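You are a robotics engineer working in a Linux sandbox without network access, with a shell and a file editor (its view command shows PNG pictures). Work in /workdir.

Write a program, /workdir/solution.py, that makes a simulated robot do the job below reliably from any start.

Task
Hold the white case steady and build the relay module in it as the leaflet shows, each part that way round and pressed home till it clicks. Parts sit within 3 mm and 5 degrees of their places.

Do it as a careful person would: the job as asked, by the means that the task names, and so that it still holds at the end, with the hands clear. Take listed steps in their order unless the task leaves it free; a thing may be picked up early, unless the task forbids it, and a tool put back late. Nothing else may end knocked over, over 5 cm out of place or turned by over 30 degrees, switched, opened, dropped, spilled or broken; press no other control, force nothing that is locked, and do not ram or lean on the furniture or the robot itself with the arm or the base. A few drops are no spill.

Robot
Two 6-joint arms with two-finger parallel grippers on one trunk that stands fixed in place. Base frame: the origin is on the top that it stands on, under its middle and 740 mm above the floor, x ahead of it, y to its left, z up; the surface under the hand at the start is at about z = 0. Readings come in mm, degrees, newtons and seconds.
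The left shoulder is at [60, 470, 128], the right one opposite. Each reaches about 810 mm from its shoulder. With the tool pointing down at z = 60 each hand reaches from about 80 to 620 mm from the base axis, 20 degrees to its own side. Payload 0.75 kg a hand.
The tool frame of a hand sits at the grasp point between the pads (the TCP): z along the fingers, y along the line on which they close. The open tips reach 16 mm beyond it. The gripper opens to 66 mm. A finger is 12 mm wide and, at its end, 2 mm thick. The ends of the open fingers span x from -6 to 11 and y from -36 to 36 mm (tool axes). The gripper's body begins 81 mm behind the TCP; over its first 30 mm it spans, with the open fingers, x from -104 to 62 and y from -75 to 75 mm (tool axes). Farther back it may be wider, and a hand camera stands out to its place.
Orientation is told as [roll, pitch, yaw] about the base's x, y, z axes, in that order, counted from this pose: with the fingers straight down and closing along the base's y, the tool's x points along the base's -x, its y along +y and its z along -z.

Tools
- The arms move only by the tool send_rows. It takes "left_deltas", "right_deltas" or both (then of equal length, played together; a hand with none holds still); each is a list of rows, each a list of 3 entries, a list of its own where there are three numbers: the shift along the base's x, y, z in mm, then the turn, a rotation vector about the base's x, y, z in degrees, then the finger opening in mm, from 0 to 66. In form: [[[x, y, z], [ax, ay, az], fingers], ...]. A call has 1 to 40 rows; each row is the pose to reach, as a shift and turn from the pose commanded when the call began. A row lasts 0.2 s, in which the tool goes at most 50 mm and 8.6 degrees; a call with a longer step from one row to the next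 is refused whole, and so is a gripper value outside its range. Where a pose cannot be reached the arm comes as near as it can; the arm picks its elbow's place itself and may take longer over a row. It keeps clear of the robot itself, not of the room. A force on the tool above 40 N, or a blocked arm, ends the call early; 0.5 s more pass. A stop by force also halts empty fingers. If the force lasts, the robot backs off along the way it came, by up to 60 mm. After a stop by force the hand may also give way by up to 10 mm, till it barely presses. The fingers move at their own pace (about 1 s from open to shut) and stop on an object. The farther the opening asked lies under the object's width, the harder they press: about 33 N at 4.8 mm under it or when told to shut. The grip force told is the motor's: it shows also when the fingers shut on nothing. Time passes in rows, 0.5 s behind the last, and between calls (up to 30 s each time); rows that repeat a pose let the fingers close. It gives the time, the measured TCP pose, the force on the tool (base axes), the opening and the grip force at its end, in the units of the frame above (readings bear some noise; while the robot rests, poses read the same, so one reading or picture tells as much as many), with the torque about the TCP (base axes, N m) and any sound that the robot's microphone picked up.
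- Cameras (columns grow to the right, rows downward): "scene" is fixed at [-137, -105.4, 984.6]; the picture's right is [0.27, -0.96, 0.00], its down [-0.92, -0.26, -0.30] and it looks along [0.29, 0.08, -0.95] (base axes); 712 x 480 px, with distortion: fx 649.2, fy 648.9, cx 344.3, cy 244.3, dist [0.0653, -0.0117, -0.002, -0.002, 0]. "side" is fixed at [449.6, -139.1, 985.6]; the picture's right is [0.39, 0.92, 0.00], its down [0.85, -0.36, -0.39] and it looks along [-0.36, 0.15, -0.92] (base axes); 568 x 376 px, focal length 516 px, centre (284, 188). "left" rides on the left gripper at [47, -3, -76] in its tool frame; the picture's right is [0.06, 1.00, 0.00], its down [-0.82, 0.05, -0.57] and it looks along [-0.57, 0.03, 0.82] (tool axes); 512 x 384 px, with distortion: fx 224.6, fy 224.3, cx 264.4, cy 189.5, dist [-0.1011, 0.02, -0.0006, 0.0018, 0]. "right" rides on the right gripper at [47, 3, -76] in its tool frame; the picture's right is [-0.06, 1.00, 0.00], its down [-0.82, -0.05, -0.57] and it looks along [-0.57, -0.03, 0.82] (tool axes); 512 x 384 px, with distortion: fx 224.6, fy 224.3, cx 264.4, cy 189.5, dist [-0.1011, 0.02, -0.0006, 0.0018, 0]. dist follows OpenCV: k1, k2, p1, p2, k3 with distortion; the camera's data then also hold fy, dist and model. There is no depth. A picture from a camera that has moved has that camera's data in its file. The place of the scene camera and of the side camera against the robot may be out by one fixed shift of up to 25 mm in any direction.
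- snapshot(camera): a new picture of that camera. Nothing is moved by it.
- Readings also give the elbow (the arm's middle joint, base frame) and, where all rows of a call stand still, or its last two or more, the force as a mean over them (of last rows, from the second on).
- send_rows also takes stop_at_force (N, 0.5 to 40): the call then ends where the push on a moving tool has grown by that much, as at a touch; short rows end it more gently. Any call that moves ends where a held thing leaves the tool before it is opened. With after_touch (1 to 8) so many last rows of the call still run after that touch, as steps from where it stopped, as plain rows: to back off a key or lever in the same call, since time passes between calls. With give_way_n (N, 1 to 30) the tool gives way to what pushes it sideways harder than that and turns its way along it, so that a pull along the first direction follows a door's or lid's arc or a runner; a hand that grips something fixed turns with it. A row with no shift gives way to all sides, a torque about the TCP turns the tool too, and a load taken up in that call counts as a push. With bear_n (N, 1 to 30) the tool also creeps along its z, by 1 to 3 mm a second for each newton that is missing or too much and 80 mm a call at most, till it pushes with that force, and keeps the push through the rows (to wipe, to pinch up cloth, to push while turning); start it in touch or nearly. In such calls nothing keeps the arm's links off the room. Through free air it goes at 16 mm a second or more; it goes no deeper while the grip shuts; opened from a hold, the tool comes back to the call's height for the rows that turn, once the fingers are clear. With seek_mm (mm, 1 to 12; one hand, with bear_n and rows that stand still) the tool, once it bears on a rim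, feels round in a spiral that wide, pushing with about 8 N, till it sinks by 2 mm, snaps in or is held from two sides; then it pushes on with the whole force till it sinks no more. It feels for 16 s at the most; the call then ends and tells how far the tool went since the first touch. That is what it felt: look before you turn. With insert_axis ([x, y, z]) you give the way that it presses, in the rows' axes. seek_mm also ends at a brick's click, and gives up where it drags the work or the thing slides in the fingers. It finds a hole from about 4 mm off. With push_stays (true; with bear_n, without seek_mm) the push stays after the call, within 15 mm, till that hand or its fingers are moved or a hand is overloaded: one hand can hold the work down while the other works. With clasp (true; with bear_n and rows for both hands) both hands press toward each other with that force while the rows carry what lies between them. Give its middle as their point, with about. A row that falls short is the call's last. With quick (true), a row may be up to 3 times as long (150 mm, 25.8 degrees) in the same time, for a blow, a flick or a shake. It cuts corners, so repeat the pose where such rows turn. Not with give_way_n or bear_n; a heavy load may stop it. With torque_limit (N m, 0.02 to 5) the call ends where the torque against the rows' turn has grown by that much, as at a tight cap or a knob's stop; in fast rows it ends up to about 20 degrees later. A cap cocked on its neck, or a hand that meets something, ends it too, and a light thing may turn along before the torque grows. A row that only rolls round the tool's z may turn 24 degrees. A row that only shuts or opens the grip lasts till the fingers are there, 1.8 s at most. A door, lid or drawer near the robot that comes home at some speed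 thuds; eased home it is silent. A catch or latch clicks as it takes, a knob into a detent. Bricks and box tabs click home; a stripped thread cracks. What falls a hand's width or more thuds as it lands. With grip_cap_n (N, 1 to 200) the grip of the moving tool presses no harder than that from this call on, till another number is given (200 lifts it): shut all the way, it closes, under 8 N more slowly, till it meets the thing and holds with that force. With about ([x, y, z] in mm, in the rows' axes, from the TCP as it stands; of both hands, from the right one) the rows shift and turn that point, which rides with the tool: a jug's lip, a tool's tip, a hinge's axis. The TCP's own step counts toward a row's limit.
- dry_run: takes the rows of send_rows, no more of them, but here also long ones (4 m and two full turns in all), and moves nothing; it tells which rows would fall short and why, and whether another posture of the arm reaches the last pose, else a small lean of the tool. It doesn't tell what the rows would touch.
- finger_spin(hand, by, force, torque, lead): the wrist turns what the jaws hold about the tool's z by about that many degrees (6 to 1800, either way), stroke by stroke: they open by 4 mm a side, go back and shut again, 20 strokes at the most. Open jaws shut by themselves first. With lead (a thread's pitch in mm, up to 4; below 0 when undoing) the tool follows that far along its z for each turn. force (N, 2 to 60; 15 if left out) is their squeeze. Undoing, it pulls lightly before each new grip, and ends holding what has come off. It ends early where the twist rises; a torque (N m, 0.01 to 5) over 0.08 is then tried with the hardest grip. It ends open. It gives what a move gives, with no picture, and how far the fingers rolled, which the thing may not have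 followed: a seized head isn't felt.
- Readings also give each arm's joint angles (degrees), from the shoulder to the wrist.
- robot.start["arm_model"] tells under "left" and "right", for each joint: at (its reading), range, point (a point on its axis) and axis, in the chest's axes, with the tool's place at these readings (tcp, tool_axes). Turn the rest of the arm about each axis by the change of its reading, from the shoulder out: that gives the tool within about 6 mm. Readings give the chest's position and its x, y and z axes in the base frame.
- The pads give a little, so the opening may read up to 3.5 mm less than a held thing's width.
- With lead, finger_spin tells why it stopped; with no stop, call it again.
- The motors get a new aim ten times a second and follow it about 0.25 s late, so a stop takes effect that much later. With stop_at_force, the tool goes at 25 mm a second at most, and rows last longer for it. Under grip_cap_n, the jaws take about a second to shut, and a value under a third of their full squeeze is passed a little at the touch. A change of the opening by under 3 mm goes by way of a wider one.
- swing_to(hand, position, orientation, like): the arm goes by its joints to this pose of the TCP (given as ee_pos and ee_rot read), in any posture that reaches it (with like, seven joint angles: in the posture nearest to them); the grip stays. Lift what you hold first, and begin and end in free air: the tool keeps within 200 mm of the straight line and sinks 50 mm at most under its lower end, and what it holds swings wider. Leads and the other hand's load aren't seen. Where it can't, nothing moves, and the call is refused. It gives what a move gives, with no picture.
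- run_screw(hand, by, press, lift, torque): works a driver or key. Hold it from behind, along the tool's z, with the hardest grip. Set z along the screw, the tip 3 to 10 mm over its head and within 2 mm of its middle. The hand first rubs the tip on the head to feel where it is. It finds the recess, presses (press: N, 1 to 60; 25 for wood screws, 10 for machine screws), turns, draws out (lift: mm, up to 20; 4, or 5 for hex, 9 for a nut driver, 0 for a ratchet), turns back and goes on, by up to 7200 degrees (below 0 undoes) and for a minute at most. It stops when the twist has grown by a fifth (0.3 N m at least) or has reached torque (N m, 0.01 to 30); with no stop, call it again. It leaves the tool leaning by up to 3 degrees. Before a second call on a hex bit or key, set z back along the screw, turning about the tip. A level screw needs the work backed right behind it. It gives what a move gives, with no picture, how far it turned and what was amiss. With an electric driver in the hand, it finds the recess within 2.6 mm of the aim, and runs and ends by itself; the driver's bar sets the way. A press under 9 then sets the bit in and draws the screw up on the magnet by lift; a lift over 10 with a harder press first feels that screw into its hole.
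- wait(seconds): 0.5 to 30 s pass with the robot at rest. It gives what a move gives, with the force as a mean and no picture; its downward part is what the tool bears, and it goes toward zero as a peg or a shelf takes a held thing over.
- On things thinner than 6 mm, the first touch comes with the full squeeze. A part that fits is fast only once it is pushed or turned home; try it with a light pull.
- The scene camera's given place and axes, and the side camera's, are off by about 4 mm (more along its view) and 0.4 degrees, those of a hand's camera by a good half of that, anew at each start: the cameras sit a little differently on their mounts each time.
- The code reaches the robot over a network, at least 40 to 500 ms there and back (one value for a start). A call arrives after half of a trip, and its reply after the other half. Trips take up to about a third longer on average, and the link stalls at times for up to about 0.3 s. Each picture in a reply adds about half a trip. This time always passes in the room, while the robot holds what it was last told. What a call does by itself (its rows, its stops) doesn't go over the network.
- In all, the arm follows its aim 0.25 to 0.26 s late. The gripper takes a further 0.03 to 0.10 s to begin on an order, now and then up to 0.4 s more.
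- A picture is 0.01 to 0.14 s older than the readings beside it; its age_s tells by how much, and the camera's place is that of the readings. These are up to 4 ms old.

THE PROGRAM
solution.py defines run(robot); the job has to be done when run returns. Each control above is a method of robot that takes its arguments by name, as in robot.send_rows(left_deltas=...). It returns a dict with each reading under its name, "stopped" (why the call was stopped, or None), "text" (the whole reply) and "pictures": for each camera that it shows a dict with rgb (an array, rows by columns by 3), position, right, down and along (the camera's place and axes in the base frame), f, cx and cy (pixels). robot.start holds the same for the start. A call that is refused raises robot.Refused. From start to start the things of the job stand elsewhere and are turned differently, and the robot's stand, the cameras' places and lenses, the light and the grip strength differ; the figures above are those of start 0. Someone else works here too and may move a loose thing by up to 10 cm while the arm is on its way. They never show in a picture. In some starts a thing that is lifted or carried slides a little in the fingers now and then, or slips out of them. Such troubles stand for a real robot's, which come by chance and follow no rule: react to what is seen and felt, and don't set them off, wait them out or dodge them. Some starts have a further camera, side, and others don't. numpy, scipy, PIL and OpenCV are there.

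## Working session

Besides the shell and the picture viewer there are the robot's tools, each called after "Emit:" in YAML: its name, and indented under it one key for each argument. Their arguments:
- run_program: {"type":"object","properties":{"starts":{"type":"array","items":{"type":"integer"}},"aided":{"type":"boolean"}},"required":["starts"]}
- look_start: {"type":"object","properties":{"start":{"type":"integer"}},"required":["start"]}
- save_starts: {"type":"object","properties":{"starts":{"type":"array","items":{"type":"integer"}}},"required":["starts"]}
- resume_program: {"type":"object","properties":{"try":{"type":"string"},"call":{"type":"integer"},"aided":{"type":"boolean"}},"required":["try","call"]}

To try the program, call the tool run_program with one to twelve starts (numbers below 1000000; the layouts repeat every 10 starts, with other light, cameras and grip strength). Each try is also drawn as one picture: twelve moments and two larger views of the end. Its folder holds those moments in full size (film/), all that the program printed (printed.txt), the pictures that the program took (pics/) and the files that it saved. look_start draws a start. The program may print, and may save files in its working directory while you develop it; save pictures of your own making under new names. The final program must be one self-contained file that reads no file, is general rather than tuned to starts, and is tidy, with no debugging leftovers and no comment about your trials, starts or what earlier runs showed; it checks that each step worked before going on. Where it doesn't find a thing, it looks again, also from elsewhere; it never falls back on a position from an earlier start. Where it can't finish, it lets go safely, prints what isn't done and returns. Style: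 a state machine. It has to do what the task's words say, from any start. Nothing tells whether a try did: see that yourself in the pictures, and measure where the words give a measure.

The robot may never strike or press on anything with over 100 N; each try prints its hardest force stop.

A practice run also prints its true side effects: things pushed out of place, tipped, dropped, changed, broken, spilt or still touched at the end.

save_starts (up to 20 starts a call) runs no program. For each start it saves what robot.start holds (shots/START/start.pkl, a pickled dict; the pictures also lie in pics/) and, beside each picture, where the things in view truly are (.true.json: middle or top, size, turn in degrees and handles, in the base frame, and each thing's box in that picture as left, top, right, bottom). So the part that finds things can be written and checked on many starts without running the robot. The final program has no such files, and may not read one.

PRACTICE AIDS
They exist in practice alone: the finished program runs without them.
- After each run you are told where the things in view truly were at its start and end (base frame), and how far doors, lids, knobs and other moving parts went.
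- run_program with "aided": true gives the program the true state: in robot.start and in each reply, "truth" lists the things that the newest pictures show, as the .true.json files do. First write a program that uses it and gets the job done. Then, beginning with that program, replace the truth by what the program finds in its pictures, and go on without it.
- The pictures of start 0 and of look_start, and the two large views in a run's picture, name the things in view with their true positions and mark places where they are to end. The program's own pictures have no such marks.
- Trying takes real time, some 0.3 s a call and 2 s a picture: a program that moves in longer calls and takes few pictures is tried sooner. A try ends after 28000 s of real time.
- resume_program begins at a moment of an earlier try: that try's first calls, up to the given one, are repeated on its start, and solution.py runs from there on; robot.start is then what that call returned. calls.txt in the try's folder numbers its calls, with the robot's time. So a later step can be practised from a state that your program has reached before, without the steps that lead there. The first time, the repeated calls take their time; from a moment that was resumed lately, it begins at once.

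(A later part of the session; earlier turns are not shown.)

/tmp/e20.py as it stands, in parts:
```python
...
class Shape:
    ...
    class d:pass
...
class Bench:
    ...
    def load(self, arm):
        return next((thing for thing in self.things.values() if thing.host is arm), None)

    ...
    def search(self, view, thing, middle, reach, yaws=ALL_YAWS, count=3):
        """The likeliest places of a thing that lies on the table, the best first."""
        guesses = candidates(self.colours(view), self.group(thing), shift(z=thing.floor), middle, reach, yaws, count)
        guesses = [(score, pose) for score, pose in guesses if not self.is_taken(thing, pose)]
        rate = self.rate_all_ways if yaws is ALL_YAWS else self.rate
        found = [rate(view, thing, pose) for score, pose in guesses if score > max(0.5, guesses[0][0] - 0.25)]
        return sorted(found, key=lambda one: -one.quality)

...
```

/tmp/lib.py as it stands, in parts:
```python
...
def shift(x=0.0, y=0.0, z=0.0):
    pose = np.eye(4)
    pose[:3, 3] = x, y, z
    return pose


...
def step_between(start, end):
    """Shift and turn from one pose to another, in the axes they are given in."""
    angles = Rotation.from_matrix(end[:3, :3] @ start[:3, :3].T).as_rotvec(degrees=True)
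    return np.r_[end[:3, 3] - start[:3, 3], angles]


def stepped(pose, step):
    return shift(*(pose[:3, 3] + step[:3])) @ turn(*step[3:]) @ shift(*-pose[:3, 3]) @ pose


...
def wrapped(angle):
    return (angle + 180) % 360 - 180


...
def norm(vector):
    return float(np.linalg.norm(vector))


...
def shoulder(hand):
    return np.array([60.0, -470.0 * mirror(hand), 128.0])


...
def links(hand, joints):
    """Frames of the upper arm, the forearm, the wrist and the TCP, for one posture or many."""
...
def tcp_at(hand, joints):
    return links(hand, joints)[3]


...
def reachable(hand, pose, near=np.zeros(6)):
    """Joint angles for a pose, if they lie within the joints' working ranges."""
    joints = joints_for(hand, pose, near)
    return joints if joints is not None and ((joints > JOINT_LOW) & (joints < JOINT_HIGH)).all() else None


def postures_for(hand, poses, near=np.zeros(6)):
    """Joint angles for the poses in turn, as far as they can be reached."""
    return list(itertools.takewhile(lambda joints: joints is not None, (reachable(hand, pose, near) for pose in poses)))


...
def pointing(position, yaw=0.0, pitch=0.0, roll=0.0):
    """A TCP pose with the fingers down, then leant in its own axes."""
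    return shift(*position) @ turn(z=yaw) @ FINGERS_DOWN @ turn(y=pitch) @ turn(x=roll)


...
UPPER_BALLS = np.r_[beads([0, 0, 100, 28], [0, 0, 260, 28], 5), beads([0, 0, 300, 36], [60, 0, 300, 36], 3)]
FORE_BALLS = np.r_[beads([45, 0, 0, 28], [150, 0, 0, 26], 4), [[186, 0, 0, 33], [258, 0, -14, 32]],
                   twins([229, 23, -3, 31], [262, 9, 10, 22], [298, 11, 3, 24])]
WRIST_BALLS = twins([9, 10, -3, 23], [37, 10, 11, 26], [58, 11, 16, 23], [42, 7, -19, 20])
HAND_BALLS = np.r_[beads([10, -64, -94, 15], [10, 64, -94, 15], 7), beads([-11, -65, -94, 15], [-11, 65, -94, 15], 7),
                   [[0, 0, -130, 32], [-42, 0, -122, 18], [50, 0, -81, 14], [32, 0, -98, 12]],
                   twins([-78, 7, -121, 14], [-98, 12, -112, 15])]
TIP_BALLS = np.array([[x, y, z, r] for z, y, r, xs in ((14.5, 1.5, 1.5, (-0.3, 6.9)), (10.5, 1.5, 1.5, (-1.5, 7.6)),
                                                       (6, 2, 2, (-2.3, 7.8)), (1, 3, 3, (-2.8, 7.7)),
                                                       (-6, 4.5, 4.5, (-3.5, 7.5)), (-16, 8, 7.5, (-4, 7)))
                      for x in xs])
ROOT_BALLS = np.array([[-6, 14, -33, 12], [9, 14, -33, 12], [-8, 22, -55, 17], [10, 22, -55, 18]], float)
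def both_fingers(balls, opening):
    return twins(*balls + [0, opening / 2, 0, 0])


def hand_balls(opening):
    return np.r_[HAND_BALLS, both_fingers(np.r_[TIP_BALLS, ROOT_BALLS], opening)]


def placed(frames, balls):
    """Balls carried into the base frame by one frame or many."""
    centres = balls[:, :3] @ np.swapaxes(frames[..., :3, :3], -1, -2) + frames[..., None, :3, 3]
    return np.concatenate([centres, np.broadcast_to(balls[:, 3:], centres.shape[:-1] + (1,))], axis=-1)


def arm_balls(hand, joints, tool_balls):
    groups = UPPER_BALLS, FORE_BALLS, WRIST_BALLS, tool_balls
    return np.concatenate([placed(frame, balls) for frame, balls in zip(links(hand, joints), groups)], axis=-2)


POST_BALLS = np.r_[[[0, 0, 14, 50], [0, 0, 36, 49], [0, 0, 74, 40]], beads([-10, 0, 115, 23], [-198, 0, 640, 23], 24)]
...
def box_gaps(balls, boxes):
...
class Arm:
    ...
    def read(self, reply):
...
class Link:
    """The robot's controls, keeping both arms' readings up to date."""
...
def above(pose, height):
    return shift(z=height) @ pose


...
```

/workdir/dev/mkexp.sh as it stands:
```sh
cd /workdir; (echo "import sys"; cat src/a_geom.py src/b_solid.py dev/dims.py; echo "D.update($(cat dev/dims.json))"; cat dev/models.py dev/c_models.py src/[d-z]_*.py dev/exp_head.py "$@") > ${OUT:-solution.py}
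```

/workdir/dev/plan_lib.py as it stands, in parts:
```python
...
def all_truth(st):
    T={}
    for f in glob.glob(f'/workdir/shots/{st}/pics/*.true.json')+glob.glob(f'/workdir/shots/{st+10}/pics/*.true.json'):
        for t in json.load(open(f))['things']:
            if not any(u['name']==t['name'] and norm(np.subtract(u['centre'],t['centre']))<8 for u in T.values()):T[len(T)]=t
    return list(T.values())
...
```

```bash
cd /workdir; python - <<'E'
import pickle,re
for k,t in pickle.load(open('runs/037_start30/dry.pkl','rb')):
    m=re.search(r'\(row (\d+): (.*?); short by ([\d.]+) mm and ([\d.]+)(.*)',t)
    print(k,(240-10*(int(m[1])-3)+float(m[3]),m[2][-22:],m[4],m[5][9:80]) if m else t[:100])
E
```

```text
(60, 20, 0, 0, 0, 36) (140.0, " meet the robot's body", '0.0', ' no clear posture reaches the last pose from here)')
(60, 50, 0, 0, 0, 36) (130.0, " meet the robot's body", '0.0', ' no clear posture reaches the last pose from here)')
(60, 80, 0, 0, 0, 36) (125.0, " meet the robot's body", '0.0', ' no clear posture reaches the last pose from here)')
(60, 120, 0, 0, 0, 36) every row is in reach
(60, 160, 0, 0, 0, 36) every row is in reach
(110, 20, 0, 0, 0, 36) (134.0, " meet the robot's body", '0.0', ' no clear posture reaches the last pose from here)')
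(110, 50, 0, 0, 0, 36) (125.0, " meet the robot's body", '0.0', ' no clear posture reaches the last pose from here)')
(110, 80, 0, 0, 0, 36) (121.0, " meet the robot's body", '0.0', ' no clear posture reaches the last pose from here)')
(110, 120, 0, 0, 0, 36) every row is in reach
(110, 160, 0, 0, 0, 36) every row is in reach
(110, 20, -90, 0, 0, 36) (176.0, " meet the robot's body", '0.0', ' no clear posture reaches the last pose from here)')
(110, 20, -45, 0, 0, 36) (174.0, " meet the robot's body", '0.0', ' no clear posture reaches the last pose from here)')
(110, 20, 45, 0, 0, 36) (175.0, " meet the robot's body", '0.0', ' no clear posture reaches the last pose from here)')
(110, 20, 90, 0, 0, 36) (440.0, '(1 is at the shoulder)', '65.0', ' no clear posture reaches the last pose from here)')
(110, 20, 135, 0, 0, 36) (382.0, '(1 is at the shoulder)', '32.0', ' no clear posture reaches the last pose from here)')
(110, 20, 0, -36, 0, 36) (258.0, 'pose from this posture', '0.0', ' no clear posture reaches the last pose from here)')
(110, 20, 0, -24, 0, 36) (208.0, " meet the robot's body", '0.0', ' no clear posture reaches the last pose from here)')
(110, 20, 0, -12, 0, 36) (188.0, " meet the robot's body", '0.0', ' no clear posture reaches the last pose from here)')
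(110, 20, 0, 12, 0, 36) (122.0, " meet the robot's body", '0.0', ' no clear posture reaches the last pose from here)')
(110, 20, 0, 24, 0, 36) (118.0, " meet the robot's body", '0.0', ' no clear posture reaches the last pose from here)')
(110, 20, 90, -30, 0, 36) (424.0, '(1 is at the shoulder)', '60.0', ' no clear posture reaches the last pose from here)')
(110, 20, 90, -15, 0, 36) (432.0, '(1 is at the shoulder)', '62.0', ' no clear posture reaches the last pose from here)')
(110, 20, 90, 15, 0, 36) (447.0, '(1 is at the shoulder)', '68.0', ' no clear posture reaches the last pose from here)')
(110, 20, 90, 0, -20, 36) (456.0, '(1 is at the shoulder)', '71.0', ' no clear posture reaches the last pose from here)')
(110, 20, 90, 0, -10, 36) (449.0, '(1 is at the shoulder)', '68.0', ' no clear posture reaches the last pose from here)')
(110, 20, 90, 0, 10, 36) (429.0, '(1 is at the shoulder)', '61.0', ' no clear posture reaches the last pose from here)')
(110, 20, 90, 0, 20, 36) (415.0, '(1 is at the shoulder)', '57.0', ' no clear posture reaches the last pose from here)')
(110, 20, 90, 0, 0, 0) (440.0, '(1 is at the shoulder)', '65.0', ' no clear posture reaches the last pose from here)')
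(110, 20, 90, 0, 0, 66) (440.0, '(1 is at the shoulder)', '65.0', ' no clear posture reaches the last pose from here)')
```

```bash
cd /workdir; cat > dev/e20.py <<'E'
def main(r):
    link=Link(r);arm=link.arms['right'];S=shoulder('right');out=[];rng=np.random.default_rng(0)
    here=arm.read_pose
    def ask(poses,op=36):
        rows=[[s[:3].tolist(),s[3:].tolist(),op] for s in (step_between(here,p) for p in poses)]
        return r.r.dry_run(right_deltas=rows)['text']
    while len(out)<420:
        post=len(out)>=240
        az,z,yaw,pitch,roll=rng.uniform(40,135),rng.choice([16,16,16,40,70]),rng.uniform(-180,180),rng.uniform(-36,24),0
        C=S;R=np.arange(260,109,-5)
        if post:az,C,R=rng.uniform(-150,60),np.zeros(3),np.arange(200,49,-5)
        d=np.array([np.cos(np.radians(az)),np.sin(np.radians(az)),0])
        poses=[pointing((*(C+d*rr)[:2],z),yaw,pitch,roll) for rr in R]
        J=postures_for('right',poses)
        if len(J)<20 or min(j[4] for j in J)<12:continue
        up=reachable('right',above(poses[0],100))
        if up is None:continue
        lead=list(tcp_at('right',np.linspace(arm.joints,up,6)[1:]))
        try:t=ask(lead+poses[:len(J)])
        except r.Refused as e:t=str(e)
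        out.append(((az,z,yaw,pitch,post),poses[:len(J)],t))
    pickle.dump(out,open('dry.pkl','wb'))
E
sh dev/mkexp.sh dev/e20.py; cd dev; cat > q.py <<'E'
exec(open('plan_lib.py').read())
for st in range(10):
    print(st,[(*[round(x) for x in t['centre'][:2]],round(t['yaw']),'r',round(norm(np.array(t['centre'][:2])-[60,-470])),round(norm(t['centre'][:2]))) for t in all_truth(st) if 'plug' in t['name']])
E
python q.py
```

```text
0 [(-67, -113, -80, 'r', 379, 131), (64, -202, -64, 'r', 268, 212), (-2, -259, 53, 'r', 220, 259), (-30, -343, 121, 'r', 156, 344)]
1 [(90, -140, -64, 'r', 331, 166), (62, -232, -96, 'r', 238, 240), (-9, -142, 118, 'r', 335, 142), (65, -286, 66, 'r', 184, 293)]
2 [(102, -156, -121, 'r', 317, 186), (33, -155, -121, 'r', 316, 158), (66, -216, 101, 'r', 254, 226), (56, -278, 55, 'r', 192, 284)]
3 [(96, -48, -71, 'r', 424, 107), (64, -191, -108, 'r', 279, 201), (26, -252, 74, 'r', 221, 253), (122, -367, 80, 'r', 120, 387)]
4 [(-14, -90, -114, 'r', 387, 91), (20, -154, -116, 'r', 319, 155), (-40, -235, 71, 'r', 255, 238), (8, -229, 117, 'r', 247, 229)]
5 [(-26, -162, -80, 'r', 320, 164), (17, -161, -89, 'r', 312, 162), (-23, -214, 75, 'r', 269, 215), (25, -211, 109, 'r', 261, 212)]
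6 [(89, -126, -95, 'r', 345, 154), (42, -226, -57, 'r', 245, 230), (7, -300, 81, 'r', 178, 300), (-43, -245, 82, 'r', 247, 249)]
7 [(73, -49, -82, 'r', 421, 88), (55, -133, -63, 'r', 337, 144), (72, -283, 78, 'r', 187, 292), (69, -201, 122, 'r', 269, 213)]
8 [(-9, -127, -65, 'r', 350, 127), (79, -178, -126, 'r', 293, 195), (18, -224, 79, 'r', 250, 225), (4, -292, 78, 'r', 187, 292)]
9 [(93, -120, -98, 'r', 352, 152), (153, -136, -73, 'r', 347, 205), (123, -206, 103, 'r', 271, 240), (90, -254, 70, 'r', 218, 269)]
```

Emit:
run_program:
  starts: [30]

```text
start 30: the program ran to its end; ended at 37 s after 420 calls; force stops 0; side effects: none; picture: runs/038_start30/film.png
truly, at the start (base frame, mm): white module case middle [167.0, 38.0, 7.0], turned -64.0 degrees; green relay board middle [55.0, 281.0, 28.0], turned -89.0 degrees; orange relay middle [203.0, -155.0, 21.0], turned -76.0 degrees; blue relay middle [226.0, -248.0, 21.0], turned -76.0 degrees; blue relay middle [215.0, -201.0, 21.0], turned -76.0 degrees; orange relay middle [238.0, -295.0, 21.0], turned -76.0 degrees; silver converter module middle [155.0, -208.0, 20.0], turned -76.0 degrees; red radio module middle [144.0, -165.0, 22.0], turned -76.0 degrees; yellow fuse middle [164.0, -245.0, 19.0], turned -76.0 degrees; grey module hood middle [224.0, 262.0, 24.0], turned -103.0 degrees; black display middle [178.0, -303.0, 15.0], turned -76.0 degrees; green terminal plug middle [-67.0, -113.0, 7.0], turned -80.0 degrees; green terminal plug middle [64.0, -202.0, 7.0], turned -64.0 degrees; green terminal plug middle [-2.0, -259.0, 7.0], turned 53.0 degrees; green terminal plug middle [-30.0, -343.0, 7.0], turned 121.0 degrees; leaflet middle [384.0, 120.0, 133.0], turned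 -90.0 degrees
truly, at the end (base frame, mm): white module case middle [167.0, 38.0, 7.0], turned -64.0 degrees; green relay board middle [55.0, 281.0, 28.0], turned -89.0 degrees; orange relay middle [203.0, -155.0, 21.0], turned -76.0 degrees; blue relay middle [226.0, -248.0, 21.0], turned -76.0 degrees; blue relay middle [215.0, -201.0, 21.0], turned -76.0 degrees; orange relay middle [238.0, -295.0, 21.0], turned -76.0 degrees; silver converter module middle [155.0, -208.0, 20.0], turned -76.0 degrees; red radio module middle [144.0, -165.0, 22.0], turned -76.0 degrees; yellow fuse middle [164.0, -245.0, 19.0], turned -76.0 degrees; grey module hood middle [224.0, 262.0, 24.0], turned -103.0 degrees; black display middle [178.0, -303.0, 15.0], turned -76.0 degrees; green terminal plug middle [-67.0, -113.0, 7.0], turned -80.0 degrees; green terminal plug middle [64.0, -202.0, 7.0], turned -64.0 degrees; green terminal plug middle [-2.0, -259.0, 7.0], turned 53.0 degrees; green terminal plug middle [-30.0, -343.0, 7.0], turned 121.0 degrees; leaflet middle [384.0, 120.0, 133.0], turned -90.0 degrees
real 130s cpu 3s
```

```bash
cd /workdir/dev; cat > keep.py <<'E'
exec(open('/tmp/lib.py').read())
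import pickle,re
DATA=[]
for k,poses,t in pickle.load(open('/workdir/runs/038_start30/dry.pkl','rb')):
    m=re.search(r'\(row (\d+): (.*?); short by ([\d.]+) mm and ([\d.]+)(.*)',t)
    if m:
        i=int(m[1])-6
        DATA.append((k,poses,i,m[2],float(m[3])))
    else:DATA.append((k,poses,None,t,0))
E
cat > q.py <<'E'
exec(open('keep.py').read())
from collections import Counter
print(Counter((d[0][4],d[3][:60],d[2] is not None and d[2]<1) for d in DATA))
for k,poses,i,why,sh in sorted(DATA,key=lambda d:(d[0][1],wrapped(d[0][2]-d[0][0]))):
    if not k[4] and k[1]==16 and (i is None or i>0):
        T=poses[-1 if i is None else i];j=reachable('right',T)
        print(f'az {k[0]:.0f} rel {wrapped(k[2]-k[0]):.0f} p {k[3]:.0f} r {norm((T[:3,3]-shoulder("right"))[:2])+sh:.0f} {why[-12:]}',j.round())
E
python q.py
```

```text
Counter({(False, "the arm would meet the robot's body", False): 182, (True, "the arm would meet the robot's body", False): 117, (False, 'joint 6 at its end (1 is at the shoulder)', True): 56, (True, 'joint 6 at its end (1 is at the shoulder)', True): 40, (True, "the arm would meet the robot's body", True): 11, (True, 'the arm would meet the other arm', True): 8, (True, 'every row is in reach', False): 4, (False, 'every row is in reach', False): 2})
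az 41 rel -163 p -15 r 127 robot's body [ 46. -17. 155.  -4.  56. 171.]
az 86 rel -160 p -9 r 140 robot's body [ 89. -19. 156.  -3.  52. 166.]
az 41 rel -155 p 22 r 246 robot's body [ 31. -14. 155.  32.  24. 117.]
az 81 rel -153 p 23 r 239 robot's body [ 69. -15. 156.  34.  25. 112.]
az 69 rel -152 p 16 r 182 robot's body [ 58. -26. 162.  18.  33. 127.]
az 86 rel -152 p 17 r 221 robot's body [ 76. -17. 156.  22.  29. 124.]
az 104 rel -152 p -1 r 156 robot's body [105. -22. 157.  -1.  46. 153.]
az 124 rel -151 p -21 r 151 robot's body [133.  -8. 148.  -8.  60. 166.]
az 62 rel -147 p 16 r 179 robot's body [ 49. -25. 162.  20.  34. 118.]
az 98 rel -140 p -2 r 168 robot's body [100. -18. 154.  -2.  46. 143.]
az 134 rel -140 p -11 r 198 robot's body [141.  -7. 145.  -8.  52. 151.]
az 125 rel -140 p 9 r 177 robot's body [117. -23. 159.  11.  39. 123.]
az 96 rel -135 p 17 r 191 robot's body [ 80. -21. 159.  26.  36.  99.]
az 94 rel -134 p -26 r 152 robot's body [111.  -5. 147. -14.  62. 160.]
az 112 rel -133 p -1 r 173 robot's body [112. -19. 155.  -1.  45. 135.]
az 125 rel -132 p -22 r 167 robot's body [139.  -6. 147. -14.  59. 156.]
az 52 rel -131 p -25 r 143 robot's body [ 70.  -9. 150. -14.  60. 159.]
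az 104 rel -129 p -28 r 155 robot's body [123.  -4. 147. -16.  62. 159.]
az 91 rel -125 p -36 r 154 robot's body [115.   2. 144. -19.  67. 162.]
az 93 rel -125 p 13 r 191 robot's body [ 80. -19. 156.  19.  39.  97.]
az 114 rel -123 p -28 r 157 robot's body [136.  -4. 147. -18.  62. 157.]
az 53 rel -120 p 7 r 182 robot's body [ 46. -19. 156.  10.  41. 106.]
az 68 rel -120 p 8 r 174 robot's body [ 59. -21. 157.  12.  42. 103.]
az 129 rel -111 p 19 r 198 robot's body [109. -14. 154.  29.  44.  69.]
az 80 rel -110 p -25 r 164 robot's body [103.  -7. 149. -21.  58. 148.]
az 47 rel -109 p -2 r 181 robot's body [ 49. -17. 153.  -2.  44. 113.]
az 118 rel -107 p 13 r 195 robot's body [105. -15. 153.  19.  43.  79.]
az 124 rel -106 p 6 r 181 robot's body [117. -18. 155.   9.  43.  92.]
az 40 rel -104 p 23 r 200 robot's body [ 17. -10. 152.  32.  47.  57.]
az 96 rel -104 p -21 r 173 robot's body [116. -11. 151. -21.  54. 139.]
az 68 rel -96 p -34 r 174 robot's body [100.  -2. 149. -31.  60. 150.]
az 128 rel -95 p 6 r 176 robot's body [121. -18. 155.   8.  44.  83.]
az 48 rel -86 p 16 r 177 robot's body [ 30. -14. 153.  20.  49.  54.]
az 109 rel -86 p 23 r 175 robot's body [ 86. -11. 152.  25.  53.  44.]
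az 116 rel -84 p -28 r 188 robot's body [144.  -8. 151. -33.  53. 136.]
az 95 rel -82 p 4 r 176 robot's body [ 90. -18. 154.   6.  45.  73.]
az 81 rel -77 p -24 r 192 robot's body [107. -11. 153. -32.  49. 126.]
az 96 rel -76 p 13 r 174 robot's body [ 82. -14. 152.  15.  49.  53.]
az 103 rel -73 p 8 r 177 robot's body [ 94. -16. 153.  10.  47.  57.]
az 110 rel -68 p -34 r 203 robot's body [144.  -7. 154. -45.  51. 137.]
az 118 rel -66 p -23 r 201 robot's body [142. -13. 154. -34.  44. 116.]
az 68 rel -58 p 15 r 169 robot's body [ 55. -11. 150.  13.  53.  36.]
az 72 rel -56 p 1 r 171 robot's body [ 72. -19. 155.   1.  45.  55.]
az 47 rel -56 p -10 r 188 robot's body [ 57. -19. 156. -15.  40.  77.]
az 74 rel -48 p -17 r 177 robot's body [ 92. -24. 161. -25.  39.  85.]
az 47 rel -47 p 9 r 174 robot's body [ 40. -13. 151.   7.  50.  35.]
az 74 rel -47 p -4 r 172 robot's body [ 78. -22. 157.  -5.  42.  54.]
az 40 rel -46 p 0 r 178 robot's body [ 40. -17. 153.   0.  44.  46.]
az 67 rel -42 p 18 r 160 robot's body [ 55.  -9. 149.  11.  57.  23.]
az 120 rel -41 p -12 r 181 robot's body [130. -23. 159. -16.  37.  64.]
az 104 rel -37 p -1 r 163 robot's body [105. -22. 157.  -1.  44.  38.]
az 77 rel -37 p 4 r 162 robot's body [ 74. -19. 155.   3.  47.  32.]
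az 81 rel -36 p -13 r 173 robot's body [ 92. -25. 161. -17.  36.  60.]
az 98 rel -29 p -1 r 151 robot's body [ 99. -25. 159.  -1.  45.  30.]
az 127 rel -28 p -24 r 192 robot's body [145. -26. 165. -37.  29.  77.]
az 57 rel -27 p 10 r 155 robot's body [ 52. -15. 153.   5.  52.  19.]
az 95 rel -19 p -2 r 160 robot's body [ 96. -23. 158.  -1.  43.  21.]
az 75 rel -18 p 7 r 144 robot's body [ 72. -20. 156.   2.  51.  14.]
az 108 rel -15 p -5 r 176 robot's body [110. -22. 158.  -2.  40.  19.]
az 103 rel -7 p -16 r 199 robot's body [106. -24. 161.  -6.  27.  15.]
az 79 rel -3 p 20 r 117 robot's body [ 78. -14. 154.   1.  60.   2.]
az 85 rel -0 p 15 r 122 robot's body [ 85. -18. 156.   0.  57.   0.]
az 52 rel 1 p 1 r 138 robot's body [ 52. -27. 161.  -0.  47.  -1.]
az 59 rel 3 p -4 r 149 robot's body [ 58. -28. 161.   0.  43.  -4.]
az 57 rel 6 p -14 r 192 robot's body [ 54. -25. 161.   4.  30. -12.]
az 62 rel 9 p 6 r 128 robot's body [ 63. -24. 159.  -1.  51.  -7.]
az 106 rel 11 p -25 r 206 robot's body [ 98. -26. 165.  25.  18. -40.]
az 85 rel 11 p 19 r 126 robot's body [ 89. -13. 153.  -3.  59.  -5.]
az 105 rel 12 p 18 r 127 robot's body [109. -14. 153.  -3.  58.  -6.]
az 65 rel 12 p 15 r 124 robot's body [ 68. -17. 155.  -2.  56.  -7.]
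az 112 rel 15 p -28 r 207 robot's body [100. -26. 167.  42.  19. -66.]
az 132 rel 15 p -18 r 202 robot's body [125. -24. 161.  15.  27. -35.]
az 111 rel 16 p -28 r 206 robot's body [ 98. -26. 166.  42.  20. -66.]
az 105 rel 17 p 9 r 140 robot's body [108. -19. 155.  -3.  53. -12.]
az 72 rel 23 p -3 r 154 robot's body [ 70. -25. 160.   2.  43. -26.]
az 53 rel 24 p -26 r 204 robot's body [ 37. -24. 164.  42.  25. -76.]
az 118 rel 24 p -22 r 197 robot's body [103. -25. 164.  31.  27. -65.]
az 110 rel 30 p -5 r 168 robot's body [106. -23. 158.   5.  41. -38.]
az 117 rel 31 p 0 r 158 robot's body [118. -23. 158.  -0.  45. -31.]
az 92 rel 33 p -27 r 195 robot's body [ 69. -23. 165.  47.  32. -95.]
az 84 rel 34 p -5 r 169 robot's body [ 81. -22. 158.   4.  41. -41.]
az 41 rel 36 p 7 r 158 robot's body [ 46. -17. 154.  -5.  49. -28.]
az 123 rel 36 p -20 r 182 robot's body [104. -26. 163.  30.  34. -78.]
az 83 rel 37 p 10 r 158 robot's body [ 89. -15. 152.  -6.  51. -26.]
az 125 rel 41 p 0 r 169 robot's body [125. -19. 155.  -0.  44. -40.]
az 59 rel 45 p 0 r 162 robot's body [ 59. -22. 157.  -0.  45. -45.]
az 63 rel 47 p -9 r 169 robot's body [ 55. -24. 159.  11.  40. -64.]
az 82 rel 47 p 1 r 170 robot's body [ 83. -19. 155.  -1.  45. -45.]
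az 117 rel 48 p 20 r 157 robot's body [131. -10. 150. -13.  57. -25.]
az 79 rel 54 p -10 r 176 robot's body [ 68. -22. 158.  14.  41. -75.]
az 43 rel 55 p -35 r 215 robot's body [  10.   -9.  157.   54.   45. -132.]
az 88 rel 61 p -7 r 177 robot's body [ 80. -20. 156.  10.  42. -77.]
az 100 rel 66 p -14 r 193 robot's body [ 85. -17. 155.  21.  42. -96.]
az 107 rel 67 p 15 r 174 robot's body [121. -12. 150. -15.  51. -43.]
az 44 rel 67 p 18 r 174 robot's body [ 61. -10. 149. -18.  54. -38.]
az 79 rel 69 p -33 r 195 robot's body [  44.   -8.  155.   44.   51. -137.]
az 69 rel 71 p 20 r 159 robot's body [ 89. -12. 152. -19.  54. -38.]
az 80 rel 87 p -8 r 166 robot's body [  69.  -20.  156.   12.   45. -105.]
az 40 rel 88 p -34 r 180 robot's body [   7.   -4.  150.   34.   58. -146.]
az 81 rel 91 p 11 r 168 robot's body [ 93. -18. 155. -14.  46. -68.]
az 52 rel 95 p -12 r 176 robot's body [  39.  -16.  153.   15.   47. -119.]
az 68 rel 102 p -32 r 167 robot's body [  38.   -4.  149.   27.   60. -150.]
az 41 rel 114 p -22 r 173 robot's body [  22.   -8.  148.   19.   56. -145.]
az 48 rel 125 p -2 r 179 robot's body [  47.  -17.  153.    2.   45. -128.]
az 41 rel 132 p -1 r 178 robot's body [  40.  -18.  154.    1.   44. -133.]
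```

```bash
cd /workdir/dev; cat > q.py <<'E'
exec(open('keep.py').read())
from scipy.optimize import least_squares
S=shoulder('right')
def bound(post):
    P=[];K=[]
    for k,poses,i,why,sh in DATA:
        if k[4]==post and i is not None and i>0 and 'body' in why:
            P.append(stepped(poses[i],step_between(poses[i],poses[i-1])*min(sh,5)/5*0.75));K.append(k)
    return np.array(P),K
P,K=bound(False)
J=np.array([reachable('right',p) for p in P])
G={'rails':HAND_BALLS[:14],'body':HAND_BALLS[14:16],'cam':HAND_BALLS[16:18],'bracket':HAND_BALLS[18:],'root':both_fingers(ROOT_BALLS,36),'tip':both_fingers(TIP_BALLS,36)}
B={g:placed(P,b) for g,b in G.items()};B['wrist']=placed(links('right',J)[2],WRIST_BALLS)
def seg(Bb,a,b):
    d=b-a;t=np.clip(((Bb[...,:3]-a)*d).sum(-1)/np.maximum((d*d).sum(-1),1e-9),0,1)
    return (np.linalg.norm(Bb[...,:3]-a-t[...,None]*d,axis=-1)-Bb[...,3]).min(-1)
U=links('right',J)[0];ua=U[:,None,:3,3];ub=(U@shift(z=300))[:,None,:3,3]
def parts(x):
    z0,z1=x[:2]
    a=np.array([seg(b,np.r_[S[:2],z0],np.r_[S[:2],z1])-m for b,m in zip(B.values(),x[2:9])])
    u=np.array([seg(b,ua,ub)-m for b,m in zip(B.values(),x[9:16])])
    return np.r_[a,u]
best=None;rng=np.random.default_rng(0)
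for it in range(25):
    x0=np.r_[rng.uniform(0,100),rng.uniform(100,150),rng.uniform(50,100,7),rng.uniform(30,100,7)]
    s=least_squares(lambda x:parts(x).min(0),x0,loss='soft_l1',f_scale=2)
    if best is None or s.cost<best.cost:best=s
print(best.cost,best.x.round(),list(B));R=parts(best.x);print(np.bincount(R.argmin(0),minlength=14),np.sort(R.min(0)).round()[::6])
E
timeout 200 python q.py
```

```text
1554.2059350903269 [ -6.  43. 116.  66.  67. 101. 121.  68. 144.  53.  72.  54. -33.  92.  46.  74.] ['rails', 'body', 'cam', 'bracket', 'root', 'tip', 'wrist']
[ 27   0   0   8 136   0  11   0   0   0   0   0   0   0] [-20. -12. -11. -10.  -8.  -7.  -6.  -5.  -4.  -3.  -3.  -3.  -2.  -1.  -0.  -0.   1.   1.   2.   2.   3.   3.   4.   5.   6.   6.   7.   8.  10.  13.  16.]
```

```bash
cd /workdir/dev; cat > q.py <<'E'
exec(open('keep.py').read())
from scipy.optimize import least_squares
S=shoulder('right')
def bound(post):
    P=[];K=[]
    for k,poses,i,why,sh in DATA:
        if k[4]==post and i is not None and i>0 and 'body' in why:
            P.append(stepped(poses[i],step_between(poses[i],poses[i-1])*min(sh,5)/5*0.75));K.append(k)
    return np.array(P),K
P,K=bound(False)
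def cyl(B,C,R,H):
    a=np.linalg.norm(B[...,:2]-C,axis=-1)-R;b=B[...,2]-H
    return np.hypot(np.maximum(a,0),np.maximum(b,0))+np.minimum(np.maximum(a,b),0)-B[...,3]
for op in (36,50,66):
    B=placed(P,hand_balls(op))
    f=lambda x:cyl(B,S[:2]+x[3:5],x[0],x[1]).min(1)-x[2]
    s=least_squares(f,[100,70,10,0,0],loss='soft_l1',f_scale=2)
    r=f(s.x);print(op,s.cost,s.x.round(),np.sort(r).round()[::6])
    G=cyl(B,S[:2],*s.x[:2]).argmin(1)
    for i in np.r_[np.argsort(r)[:6],np.argsort(r)[-6:]]:print('   ',np.round(K[i][:4]),'rel',round(wrapped(K[i][2]-K[i][0])),round(r[i]),hand_balls(op)[G[i]],B[i,G[i],2].round())
P,K=bound(True)
J=np.array([reachable('right',p) for p in P]);B=arm_balls('right',J,hand_balls(36))
D=np.linalg.norm(B[:,:,None,:3]-POST_BALLS[:,:3],axis=-1)-B[:,:,None,3]-POST_BALLS[:,3]
n0=len(UPPER_BALLS)+len(FORE_BALLS)+len(WRIST_BALLS)
for i in np.argsort(D.min((1,2)))[::3]:
    a,b=np.unravel_index(D[i].argmin(),D[i].shape);print(np.round(K[i][:4]),round(D[i].min()),a-n0,b,B[i,a].round(),round(norm(P[i,:2,3])))
E
timeout 200 python q.py
```

```text
36 1059.373500932835 [ 349.  285. -203.   -2.  -34.] [-14.  -9.  -8.  -6.  -6.  -5.  -4.  -4.  -3.  -3.  -2.  -2.  -1.  -1.  -0.  -0.   0.   1.   1.   1.   2.   3.   4.   5.   5.   6.   6.   7.   7.   9.  11.]
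    [  41.   16. -114.   22.] rel -155 -14 [ -98.   12. -112.   15.] 82.0
    [127.  16.  99. -24.] rel -28 -14 [ 50.   0. -81.  14.] 69.0
    [79. 16. 76. 20.] rel -3 -11 [  6.9 -19.5  14.5   1.5] 5.0
    [ 84.  40. 104. -30.] rel 21 -11 [ 10.  40. -55.  18.] 82.0
    [ 43.  16.  98. -35.] rel 55 -9 [ 10.   42.7 -94.   15. ] 87.0
    [117.  16. 149.   0.] rel 31 -9 [ 10.  40. -55.  18.] 71.0
    [ 79.  70. 130.  -4.] rel 50 9 [ 7.7 21.   1.   3. ] 68.0
    [ 99.  70. -41. -26.] rel -140 9 [ -0.3 -19.5  14.5   1.5] 57.0
    [ 98.  16. -42.  -2.] rel -140 9 [ -8. -40. -55.  17.] 71.0
    [ 87.  70. -27.   1.] rel -114 9 [ -2.8 -21.    1.    3. ] 69.0
    [ 91.  16. -33. -36.] rel -125 11 [ -8. -40. -55.  17.] 65.0
    [134.  16.  -5. -11.] rel -140 24 [ -8. -40. -55.  17.] 72.0
50 919.3597308987852 [ 731.  667. -590.   -4.  -30.] [-13.  -8.  -7.  -6.  -6.  -5.  -4.  -3.  -3.  -2.  -2.  -1.  -1.  -1.  -0.   0.   1.   1.   1.   1.   2.   2.   2.   3.   4.   4.   5.   5.   7.   9.  12.]
    [127.  16.  99. -24.] rel -28 -13 [ 50.   0. -81.  14.] 69.0
    [ 80.  16. 166.  -8.] rel 87 -12 [  9.  39. -33.  12.] 47.0
    [117.  16. 149.   0.] rel 31 -12 [ 10.  47. -55.  18.] 71.0
    [  41.   16. -114.   22.] rel -155 -10 [ -98.   12. -112.   15.] 82.0
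    [128.  16.  32.   6.] rel -95 -9 [ -8. -47. -55.  17.] 70.0
    [ 69.  16. 140.  20.] rel 71 -9 [  9.  39. -33.  12.] 50.0
    [ 89.  70. 140. -14.] rel 51 9 [ 7.7 28.   1.   3. ] 67.0
    [112.  70.  45. -11.] rel -67 9 [  7.7 -28.    1.    3. ] 68.0
    [  42.   70. -121.   17.] rel -163 10 [ -3.5 -29.5  -6.    4.5] 75.0
    [ 93.  16. -31.  13.] rel -125 11 [ -8. -47. -55.  17.] 68.0
    [118.  16.  12.  13.] rel -107 12 [ -8. -47. -55.  17.] 68.0
    [134.  16.  -5. -11.] rel -140 26 [ -8. -47. -55.  17.] 72.0
66 989.0055529886204 [153. 101. -23.  -5. -22.] [-17. -10.  -8.  -7.  -6.  -6.  -5.  -4.  -3.  -3.  -2.  -1.  -1.  -1.  -0.   0.   0.   1.   1.   2.   2.   2.   3.   3.   4.   4.   5.   5.   6.   7.  12.]
    [ 80.  16. 166.  -8.] rel 87 -17 [ 10.  55. -55.  18.] 69.0
    [128.  16.  32.   6.] rel -95 -14 [ -8. -55. -55.  17.] 70.0
    [ 91.  40. 155. -34.] rel 64 -13 [  9.  47. -33.  12.] 63.0
    [ 81.  16. 172.  11.] rel 91 -13 [ -8.  55. -55.  17.] 69.0
    [ 69.  16. 140.  20.] rel 71 -13 [  9.  47. -33.  12.] 50.0
    [117.  16. 149.   0.] rel 31 -11 [ 10.  55. -55.  18.] 71.0
    [ 93.  16. -31.  13.] rel -125 7 [ -8. -55. -55.  17.] 68.0
    [57. 16. 30. 10.] rel -27 7 [ 10. -55. -55.  18.] 72.0
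    [67. 16. 25. 18.] rel -42 7 [ 10. -55. -55.  18.] 71.0
    [ 53.  16.  77. -26.] rel 24 8 [ 50.   0. -81.  14.] 67.0
    [  42.   70. -121.   17.] rel -163 12 [ -4.  -41.  -16.    7.5] 84.0
    [134.  16.  -5. -11.] rel -140 31 [ -8. -55. -55.  17.] 72.0
[ 23.  16.  -1. -21.] -14 16 2 [10. 38. 73. 14.] 94
[-52.  16. -48.  16.] -11 16 2 [ 16. -22. 107.  14.] 54
[-29.  16. 140.  19.] -10 19 2 [41. -9. 90. 15.] 169
[-135.   16.   26.   11.] -10 19 2 [  6. -30. 107.  15.] 132
[-125.   40.    7.   21.] -9 13 4 [-29. -23. 123.  15.] 114
[ 10.  16.  63. -36.] -8 6 2 [45. -5. 86. 15.] 132
[-120.   40.   64.  -19.] -8 19 6 [-36. -29. 178.  15.] 99
[-97.  16.  60.  18.] -8 19 2 [ 36. -25.  92.  15.] 143
[-119.   70.  121.  -26.] -7 21 7 [-48. -29. 214.  15.] 79
[-51.  16. 131.  11.] -7 21 2 [ 28. -23. 106.  15.] 154
[ 23.  40.  51. -26.] -7 37 2 [35. 36. 85. 18.] 94
[-59.  70.  18. -20.] -6 6 5 [-13. -28. 155.  15.] 89
[-126.   40.   85.   -7.] -6 21 5 [-53. -17. 163.  15.] 124
[-129.   16.   48.    4.] -5 19 4 [-28. -27. 122.  15.] 144
[-60.  16.  58.  15.] -5 13 2 [ 21. -34. 104.  15.] 114
[  2.  16. -52. -23.] -5 0 2 [44.  1. 99. 15.] 122
[-111.   16.   64.  -15.] -5 19 4 [-19. -31. 149.  15.] 103
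[-113.   70.    5.  -22.] -4 13 5 [-60.  -4. 161.  15.] 73
[-25.  16. 169. -16.] -4 21 4 [ 11. -10. 151.  15.] 78
[15. 40. 11.  3.] -4 16 3 [ 21.   9. 124.  14.] 68
[-26.  16. 158.   3.] -3 21 3 [ 23.  -7. 123.  15.] 128
[-116.   70.   56.  -35.] -3 19 7 [-25. -28. 218.  15.] 53
[  3.  70. -51. -20.] -2 0 4 [ 13.  -3. 155.  15.] 89
[-127.   16.  155.  -11.] -1 0 2 [-13. -41. 107.  15.] 109
[-79.  16.   3.   3.] -1 6 2 [ 11. -38. 110.  15.] 104
[-105.   16.   46.  -29.] -1 22 0 [-26. -43.   3.   2.] 64
[-18.  16.  59. -30.] 0 13 2 [ 33. -33. 103.  15.] 114
[-29.  70. -83.  24.] 1 39 1 [ 40. -23.  59.   2.] 69
[-2. 40.  8. 18.] 2 23 1 [50. 15. 28.  2.] 64
[-111.   16.  -15.  -18.] 3 13 3 [-39. -29. 109.  15.] 104
[-115.   40.   38.  -35.] 4 22 1 [-35. -41.  28.   2.] 69
[-12.  70.  76. -15.] 5 13 5 [ 14. -16. 164.  15.] 82
[-57.  70.  22.  12.] 7 35 2 [ 30. -40. 104.  12.] 82
[-47.  40.  65. -12.] 7 36 2 [ 27. -55.  95.  17.] 94
[-0. 16. 67.  4.] 9 6 2 [ 48.  21. 110.  15.] 108
[-65.  16. 170.  -2.] 11 7 2 [ 47. -28. 110.  15.] 104
[-82.  16. -22.  14.] 12 37 1 [ 32. -62.  72.  18.] 99
[ -2.  16. 113. -19.] 14 36 1 [ 66. -29.  71.  17.] 99
[-119.   40.   -8.  -34.] 14 32 1 [-45. -51.  55.   8.] 89
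```

```bash
cd /workdir/dev; cat > q.py <<'E'
exec(open('keep.py').read())
from scipy.optimize import least_squares
S=shoulder('right')
def bound(post):
    P=[];K=[]
    for k,poses,i,why,sh in DATA:
        if k[4]==post and i is not None and i>0 and 'body' in why:
            P.append(stepped(poses[i],step_between(poses[i],poses[i-1])*min(sh,5)/5*0.75));K.append(k)
    return np.array(P),K
P,K=bound(False)
def cyl(B,C,R,H):
    a=np.linalg.norm(B[...,:2]-C,axis=-1)-R;b=B[...,2]-H
    return np.hypot(np.maximum(a,0),np.maximum(b,0))+np.minimum(np.maximum(a,b),0)-B[...,3]
def caps(B,a,b,R):
    d=b-a;t=np.clip(((B[...,:3]-a)*d).sum(-1)/max(d@d,1e-9),0,1)
    return np.linalg.norm(B[...,:3]-a-t[...,None]*d,axis=-1)-B[...,3]-R
for op in (36,66):
  B=placed(P,hand_balls(op))
  for name,f,x0 in [('cyl',lambda x:cyl(B,S[:2],x[0],x[1]).min(1)-10,[100,70]),
                    ('ball',lambda x:caps(B,np.r_[S[:2]+x[2:4],x[1]],np.r_[S[:2]+x[2:4],x[1]],x[0]).min(1),[120,30,0,0]),
                    ('box',lambda x:box_gaps(B,[(shift(*S[:2]),np.array([-x[0],-x[1],-50]),np.array([x[3],x[1],x[2]]))]).min(1)-x[4],[80,80,60,80,20])]:
    s=least_squares(f,x0,loss='soft_l1',f_scale=2)
    r=f(s.x);print(op,name,round(s.cost),s.x.round(),np.sort(r).round()[::10],r.max().round())
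E
timeout 200 python q.py; python - <<'E'
import cv2
a=cv2.imread('/workdir/shots/3/pics/000_scene.png');b=cv2.imread('/workdir/shots/0/pics/000_scene.png')
import numpy as np
cv2.imwrite('/workdir/v/a.png',np.hstack([cv2.resize(x[200:480,380:712],None,fx=2,fy=2,interpolation=cv2.INTER_CUBIC) for x in(a,b)]))
E
```

```text
36 cyl 1405 [106.  79.] [-15.  -9.  -8.  -7.  -6.  -4.  -3.  -2.  -1.  -0.   1.   1.   3.   4.   5.   6.   7.   9.  14.] 43.0
36 ball 1927 [135.  19.  -4. -10.] [-33. -16. -11.  -9.  -7.  -5.  -4.  -2.  -1.   0.   1.   2.   3.   4.   6.   7.   9.  11.  14.] 35.0
36 box 1846 [26. 31. 43. 25. 85.] [-30. -14. -11.  -8.  -6.  -4.  -3.  -2.  -1.  -0.   1.   3.   4.   5.   6.   7.   8.  10.  16.] 39.0
66 cyl 1337 [101.  75.] [-20. -10.  -8.  -7.  -6.  -3.  -3.  -2.  -1.  -0.   1.   2.   2.   3.   4.   5.   6.   8.  18.] 41.0
66 ball 1451 [134.  18.  -4. -17.] [-28. -12.  -8.  -7.  -6.  -5.  -4.  -2.  -1.   0.   1.   2.   3.   4.   5.   5.   6.   7.  10.] 32.0
66 box 1403 [ 18.   9.  29.  14. 104.] [-26. -11.  -8.  -7.  -5.  -4.  -4.  -2.  -1.   0.   1.   2.   3.   4.   4.   5.   6.   8.  12.] 34.0
```

```bash
cd /workdir/dev; cat > q.py <<'E'
exec(open('/tmp/lib.py').read())
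import pickle,glob
for d in sorted(glob.glob('/workdir/runs/036_*')):
    s,l=pickle.load(open(d+'/log.pkl','rb'));rows=[]
    for i,(n,k,r) in enumerate(l):
        if n not in('send_rows','swing_to'):continue
        j=np.delete(np.array(r['left_joint angles'],float),2)
        B=arm_balls('left',j,hand_balls(66));a=(B[:,1]+B[:,3]).argmax()
        if 'left_deltas' in k or k.get('hand')=='left':
            if (r['stopped'] and j[1]<0) or (j[1]<-14):rows.append((i+1,round(B[a,1]+B[a,3]),B[a,[0,2]].round(),j[:3].round(),str(r['stopped'])[:50]))
    print(d[-7:])
    rows.sort(key=lambda r:-r[1])
    for r in [x for x in rows if x[4]!='None'][:4]+[x for x in rows if x[4]=='None'][:2]:print('  ',*r)
E
timeout 280 python q.py; ls /workdir/runs/036_start30 | grep -v ck_; grep -il "wall" /workdir/runs/036_*/*.txt
```

```text
start30
   775 591 [-17. 405.] [ 48. -22. 110.] None
   82 590 [-16. 406.] [ 48. -22. 111.] None
start31
   851 593 [-22. 403.] [ 46. -24. 116.] stopped in row 14 (left hand): the arm was blocked
   853 593 [-22. 403.] [ 46. -24. 116.] None
   854 593 [-22. 403.] [ 46. -24. 116.] None
start32
   354 593 [-22. 403.] [ 46. -24. 112.] None
   602 593 [-22. 403.] [ 47. -24. 112.] None
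start33
   331 585 [-17. 407.] [ 46. -22. 114.] stopped in row 24 (left hand): the arm was blocked
   375 585 [-16. 407.] [ 46. -22. 111.] stopped in row 14 (left hand): the arm was blocked
   479 585 [-18. 407.] [ 45. -22. 111.] stopped in row 16 (left hand): the arm was blocked
   548 585 [-17. 407.] [ 46. -22. 110.] stopped in row 16 (left hand): the arm was blocked
   659 586 [-17. 407.] [ 46. -22. 111.] None
   2 585 [-14. 408.] [ 47. -21. 112.] None
start34
   594 595 [-26. 401.] [ 46. -24. 112.] None
   599 595 [-26. 401.] [ 46. -24. 112.] None
start35
   570 590 [-16. 406.] [ 48. -22. 114.] stopped in row 15 (left hand): the arm was blocked
   1000 590 [-18. 405.] [ 47. -22. 111.] stopped in row 14 (left hand): the arm was blocked
   288 594 [ 26. 413.] [ 69. -18. 132.] None
   572 590 [-16. 406.] [ 48. -22. 114.] None
start36
   116 592 [-18. 405.] [ 48. -23. 111.] None
   698 591 [-17. 405.] [ 48. -22. 110.] None
start37
   712 590 [-19. 405.] [ 47. -23. 111.] None
   313 589 [-20. 405.] [ 46. -23. 111.] None
start38
   489 595 [-24. 402.] [ 47. -24. 115.] None
   541 595 [-25. 402.] [ 46. -24. 115.] None
start39
   576 590 [-20. 405.] [ 46. -23. 114.] stopped in row 15 (left hand): the arm was blocked
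   775 590 [-21. 404.] [ 46. -23. 113.] stopped in row 16 (left hand): the arm was blocked
   836 590 [-20. 405.] [ 46. -23. 112.] stopped in row 15 (left hand): the arm was blocked
   864 590 [-21. 404.] [ 46. -23. 112.] stopped in row 16 (left hand): the arm was blocked
   581 591 [-21. 404.] [ 46. -23. 113.] None
   859 591 [-21. 404.] [ 46. -23. 112.] None
calls.txt
film
film.png
log.pkl
notes.pkl
pics
printed.txt
solution.py
trace.txt
```

View /workdir/v/a.png

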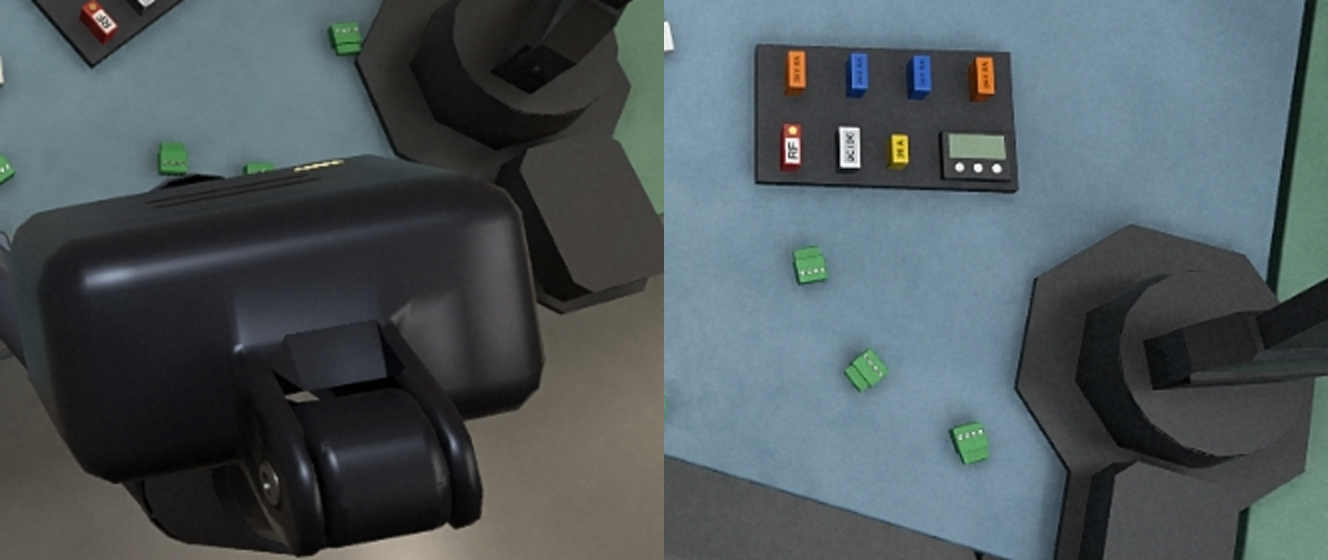

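```bash
cd /workdir; ls runs/036_start33/film | head -20; python - <<'E'
import cv2,glob,numpy as np
ims=[cv2.imread(f) for s in (3,9,5,0) for f in glob.glob(f'/workdir/shots/{s}/pics/000_side.png')]
print(len(ims))
f=sorted(glob.glob('/workdir/runs/036_start33/film/*'))
a=cv2.imread(f[-1]);b=cv2.imread(f[-2]);print(a.shape,b.shape)
cv2.imwrite('/workdir/v/a.png',np.hstack([cv2.resize(x,(800,int(800*a.shape[0]/a.shape[1]))) for x in (a,b)]))
E
```

```text
00_0s.png
01_31s.png
02_101s.png
03_150s.png
04_228s.png
05_317s.png
06_491s.png
07_678s.png
08_840s.png
09_982s.png
10_1213s.png
11_1358s.png
4
(400, 640, 3) (400, 640, 3)
```

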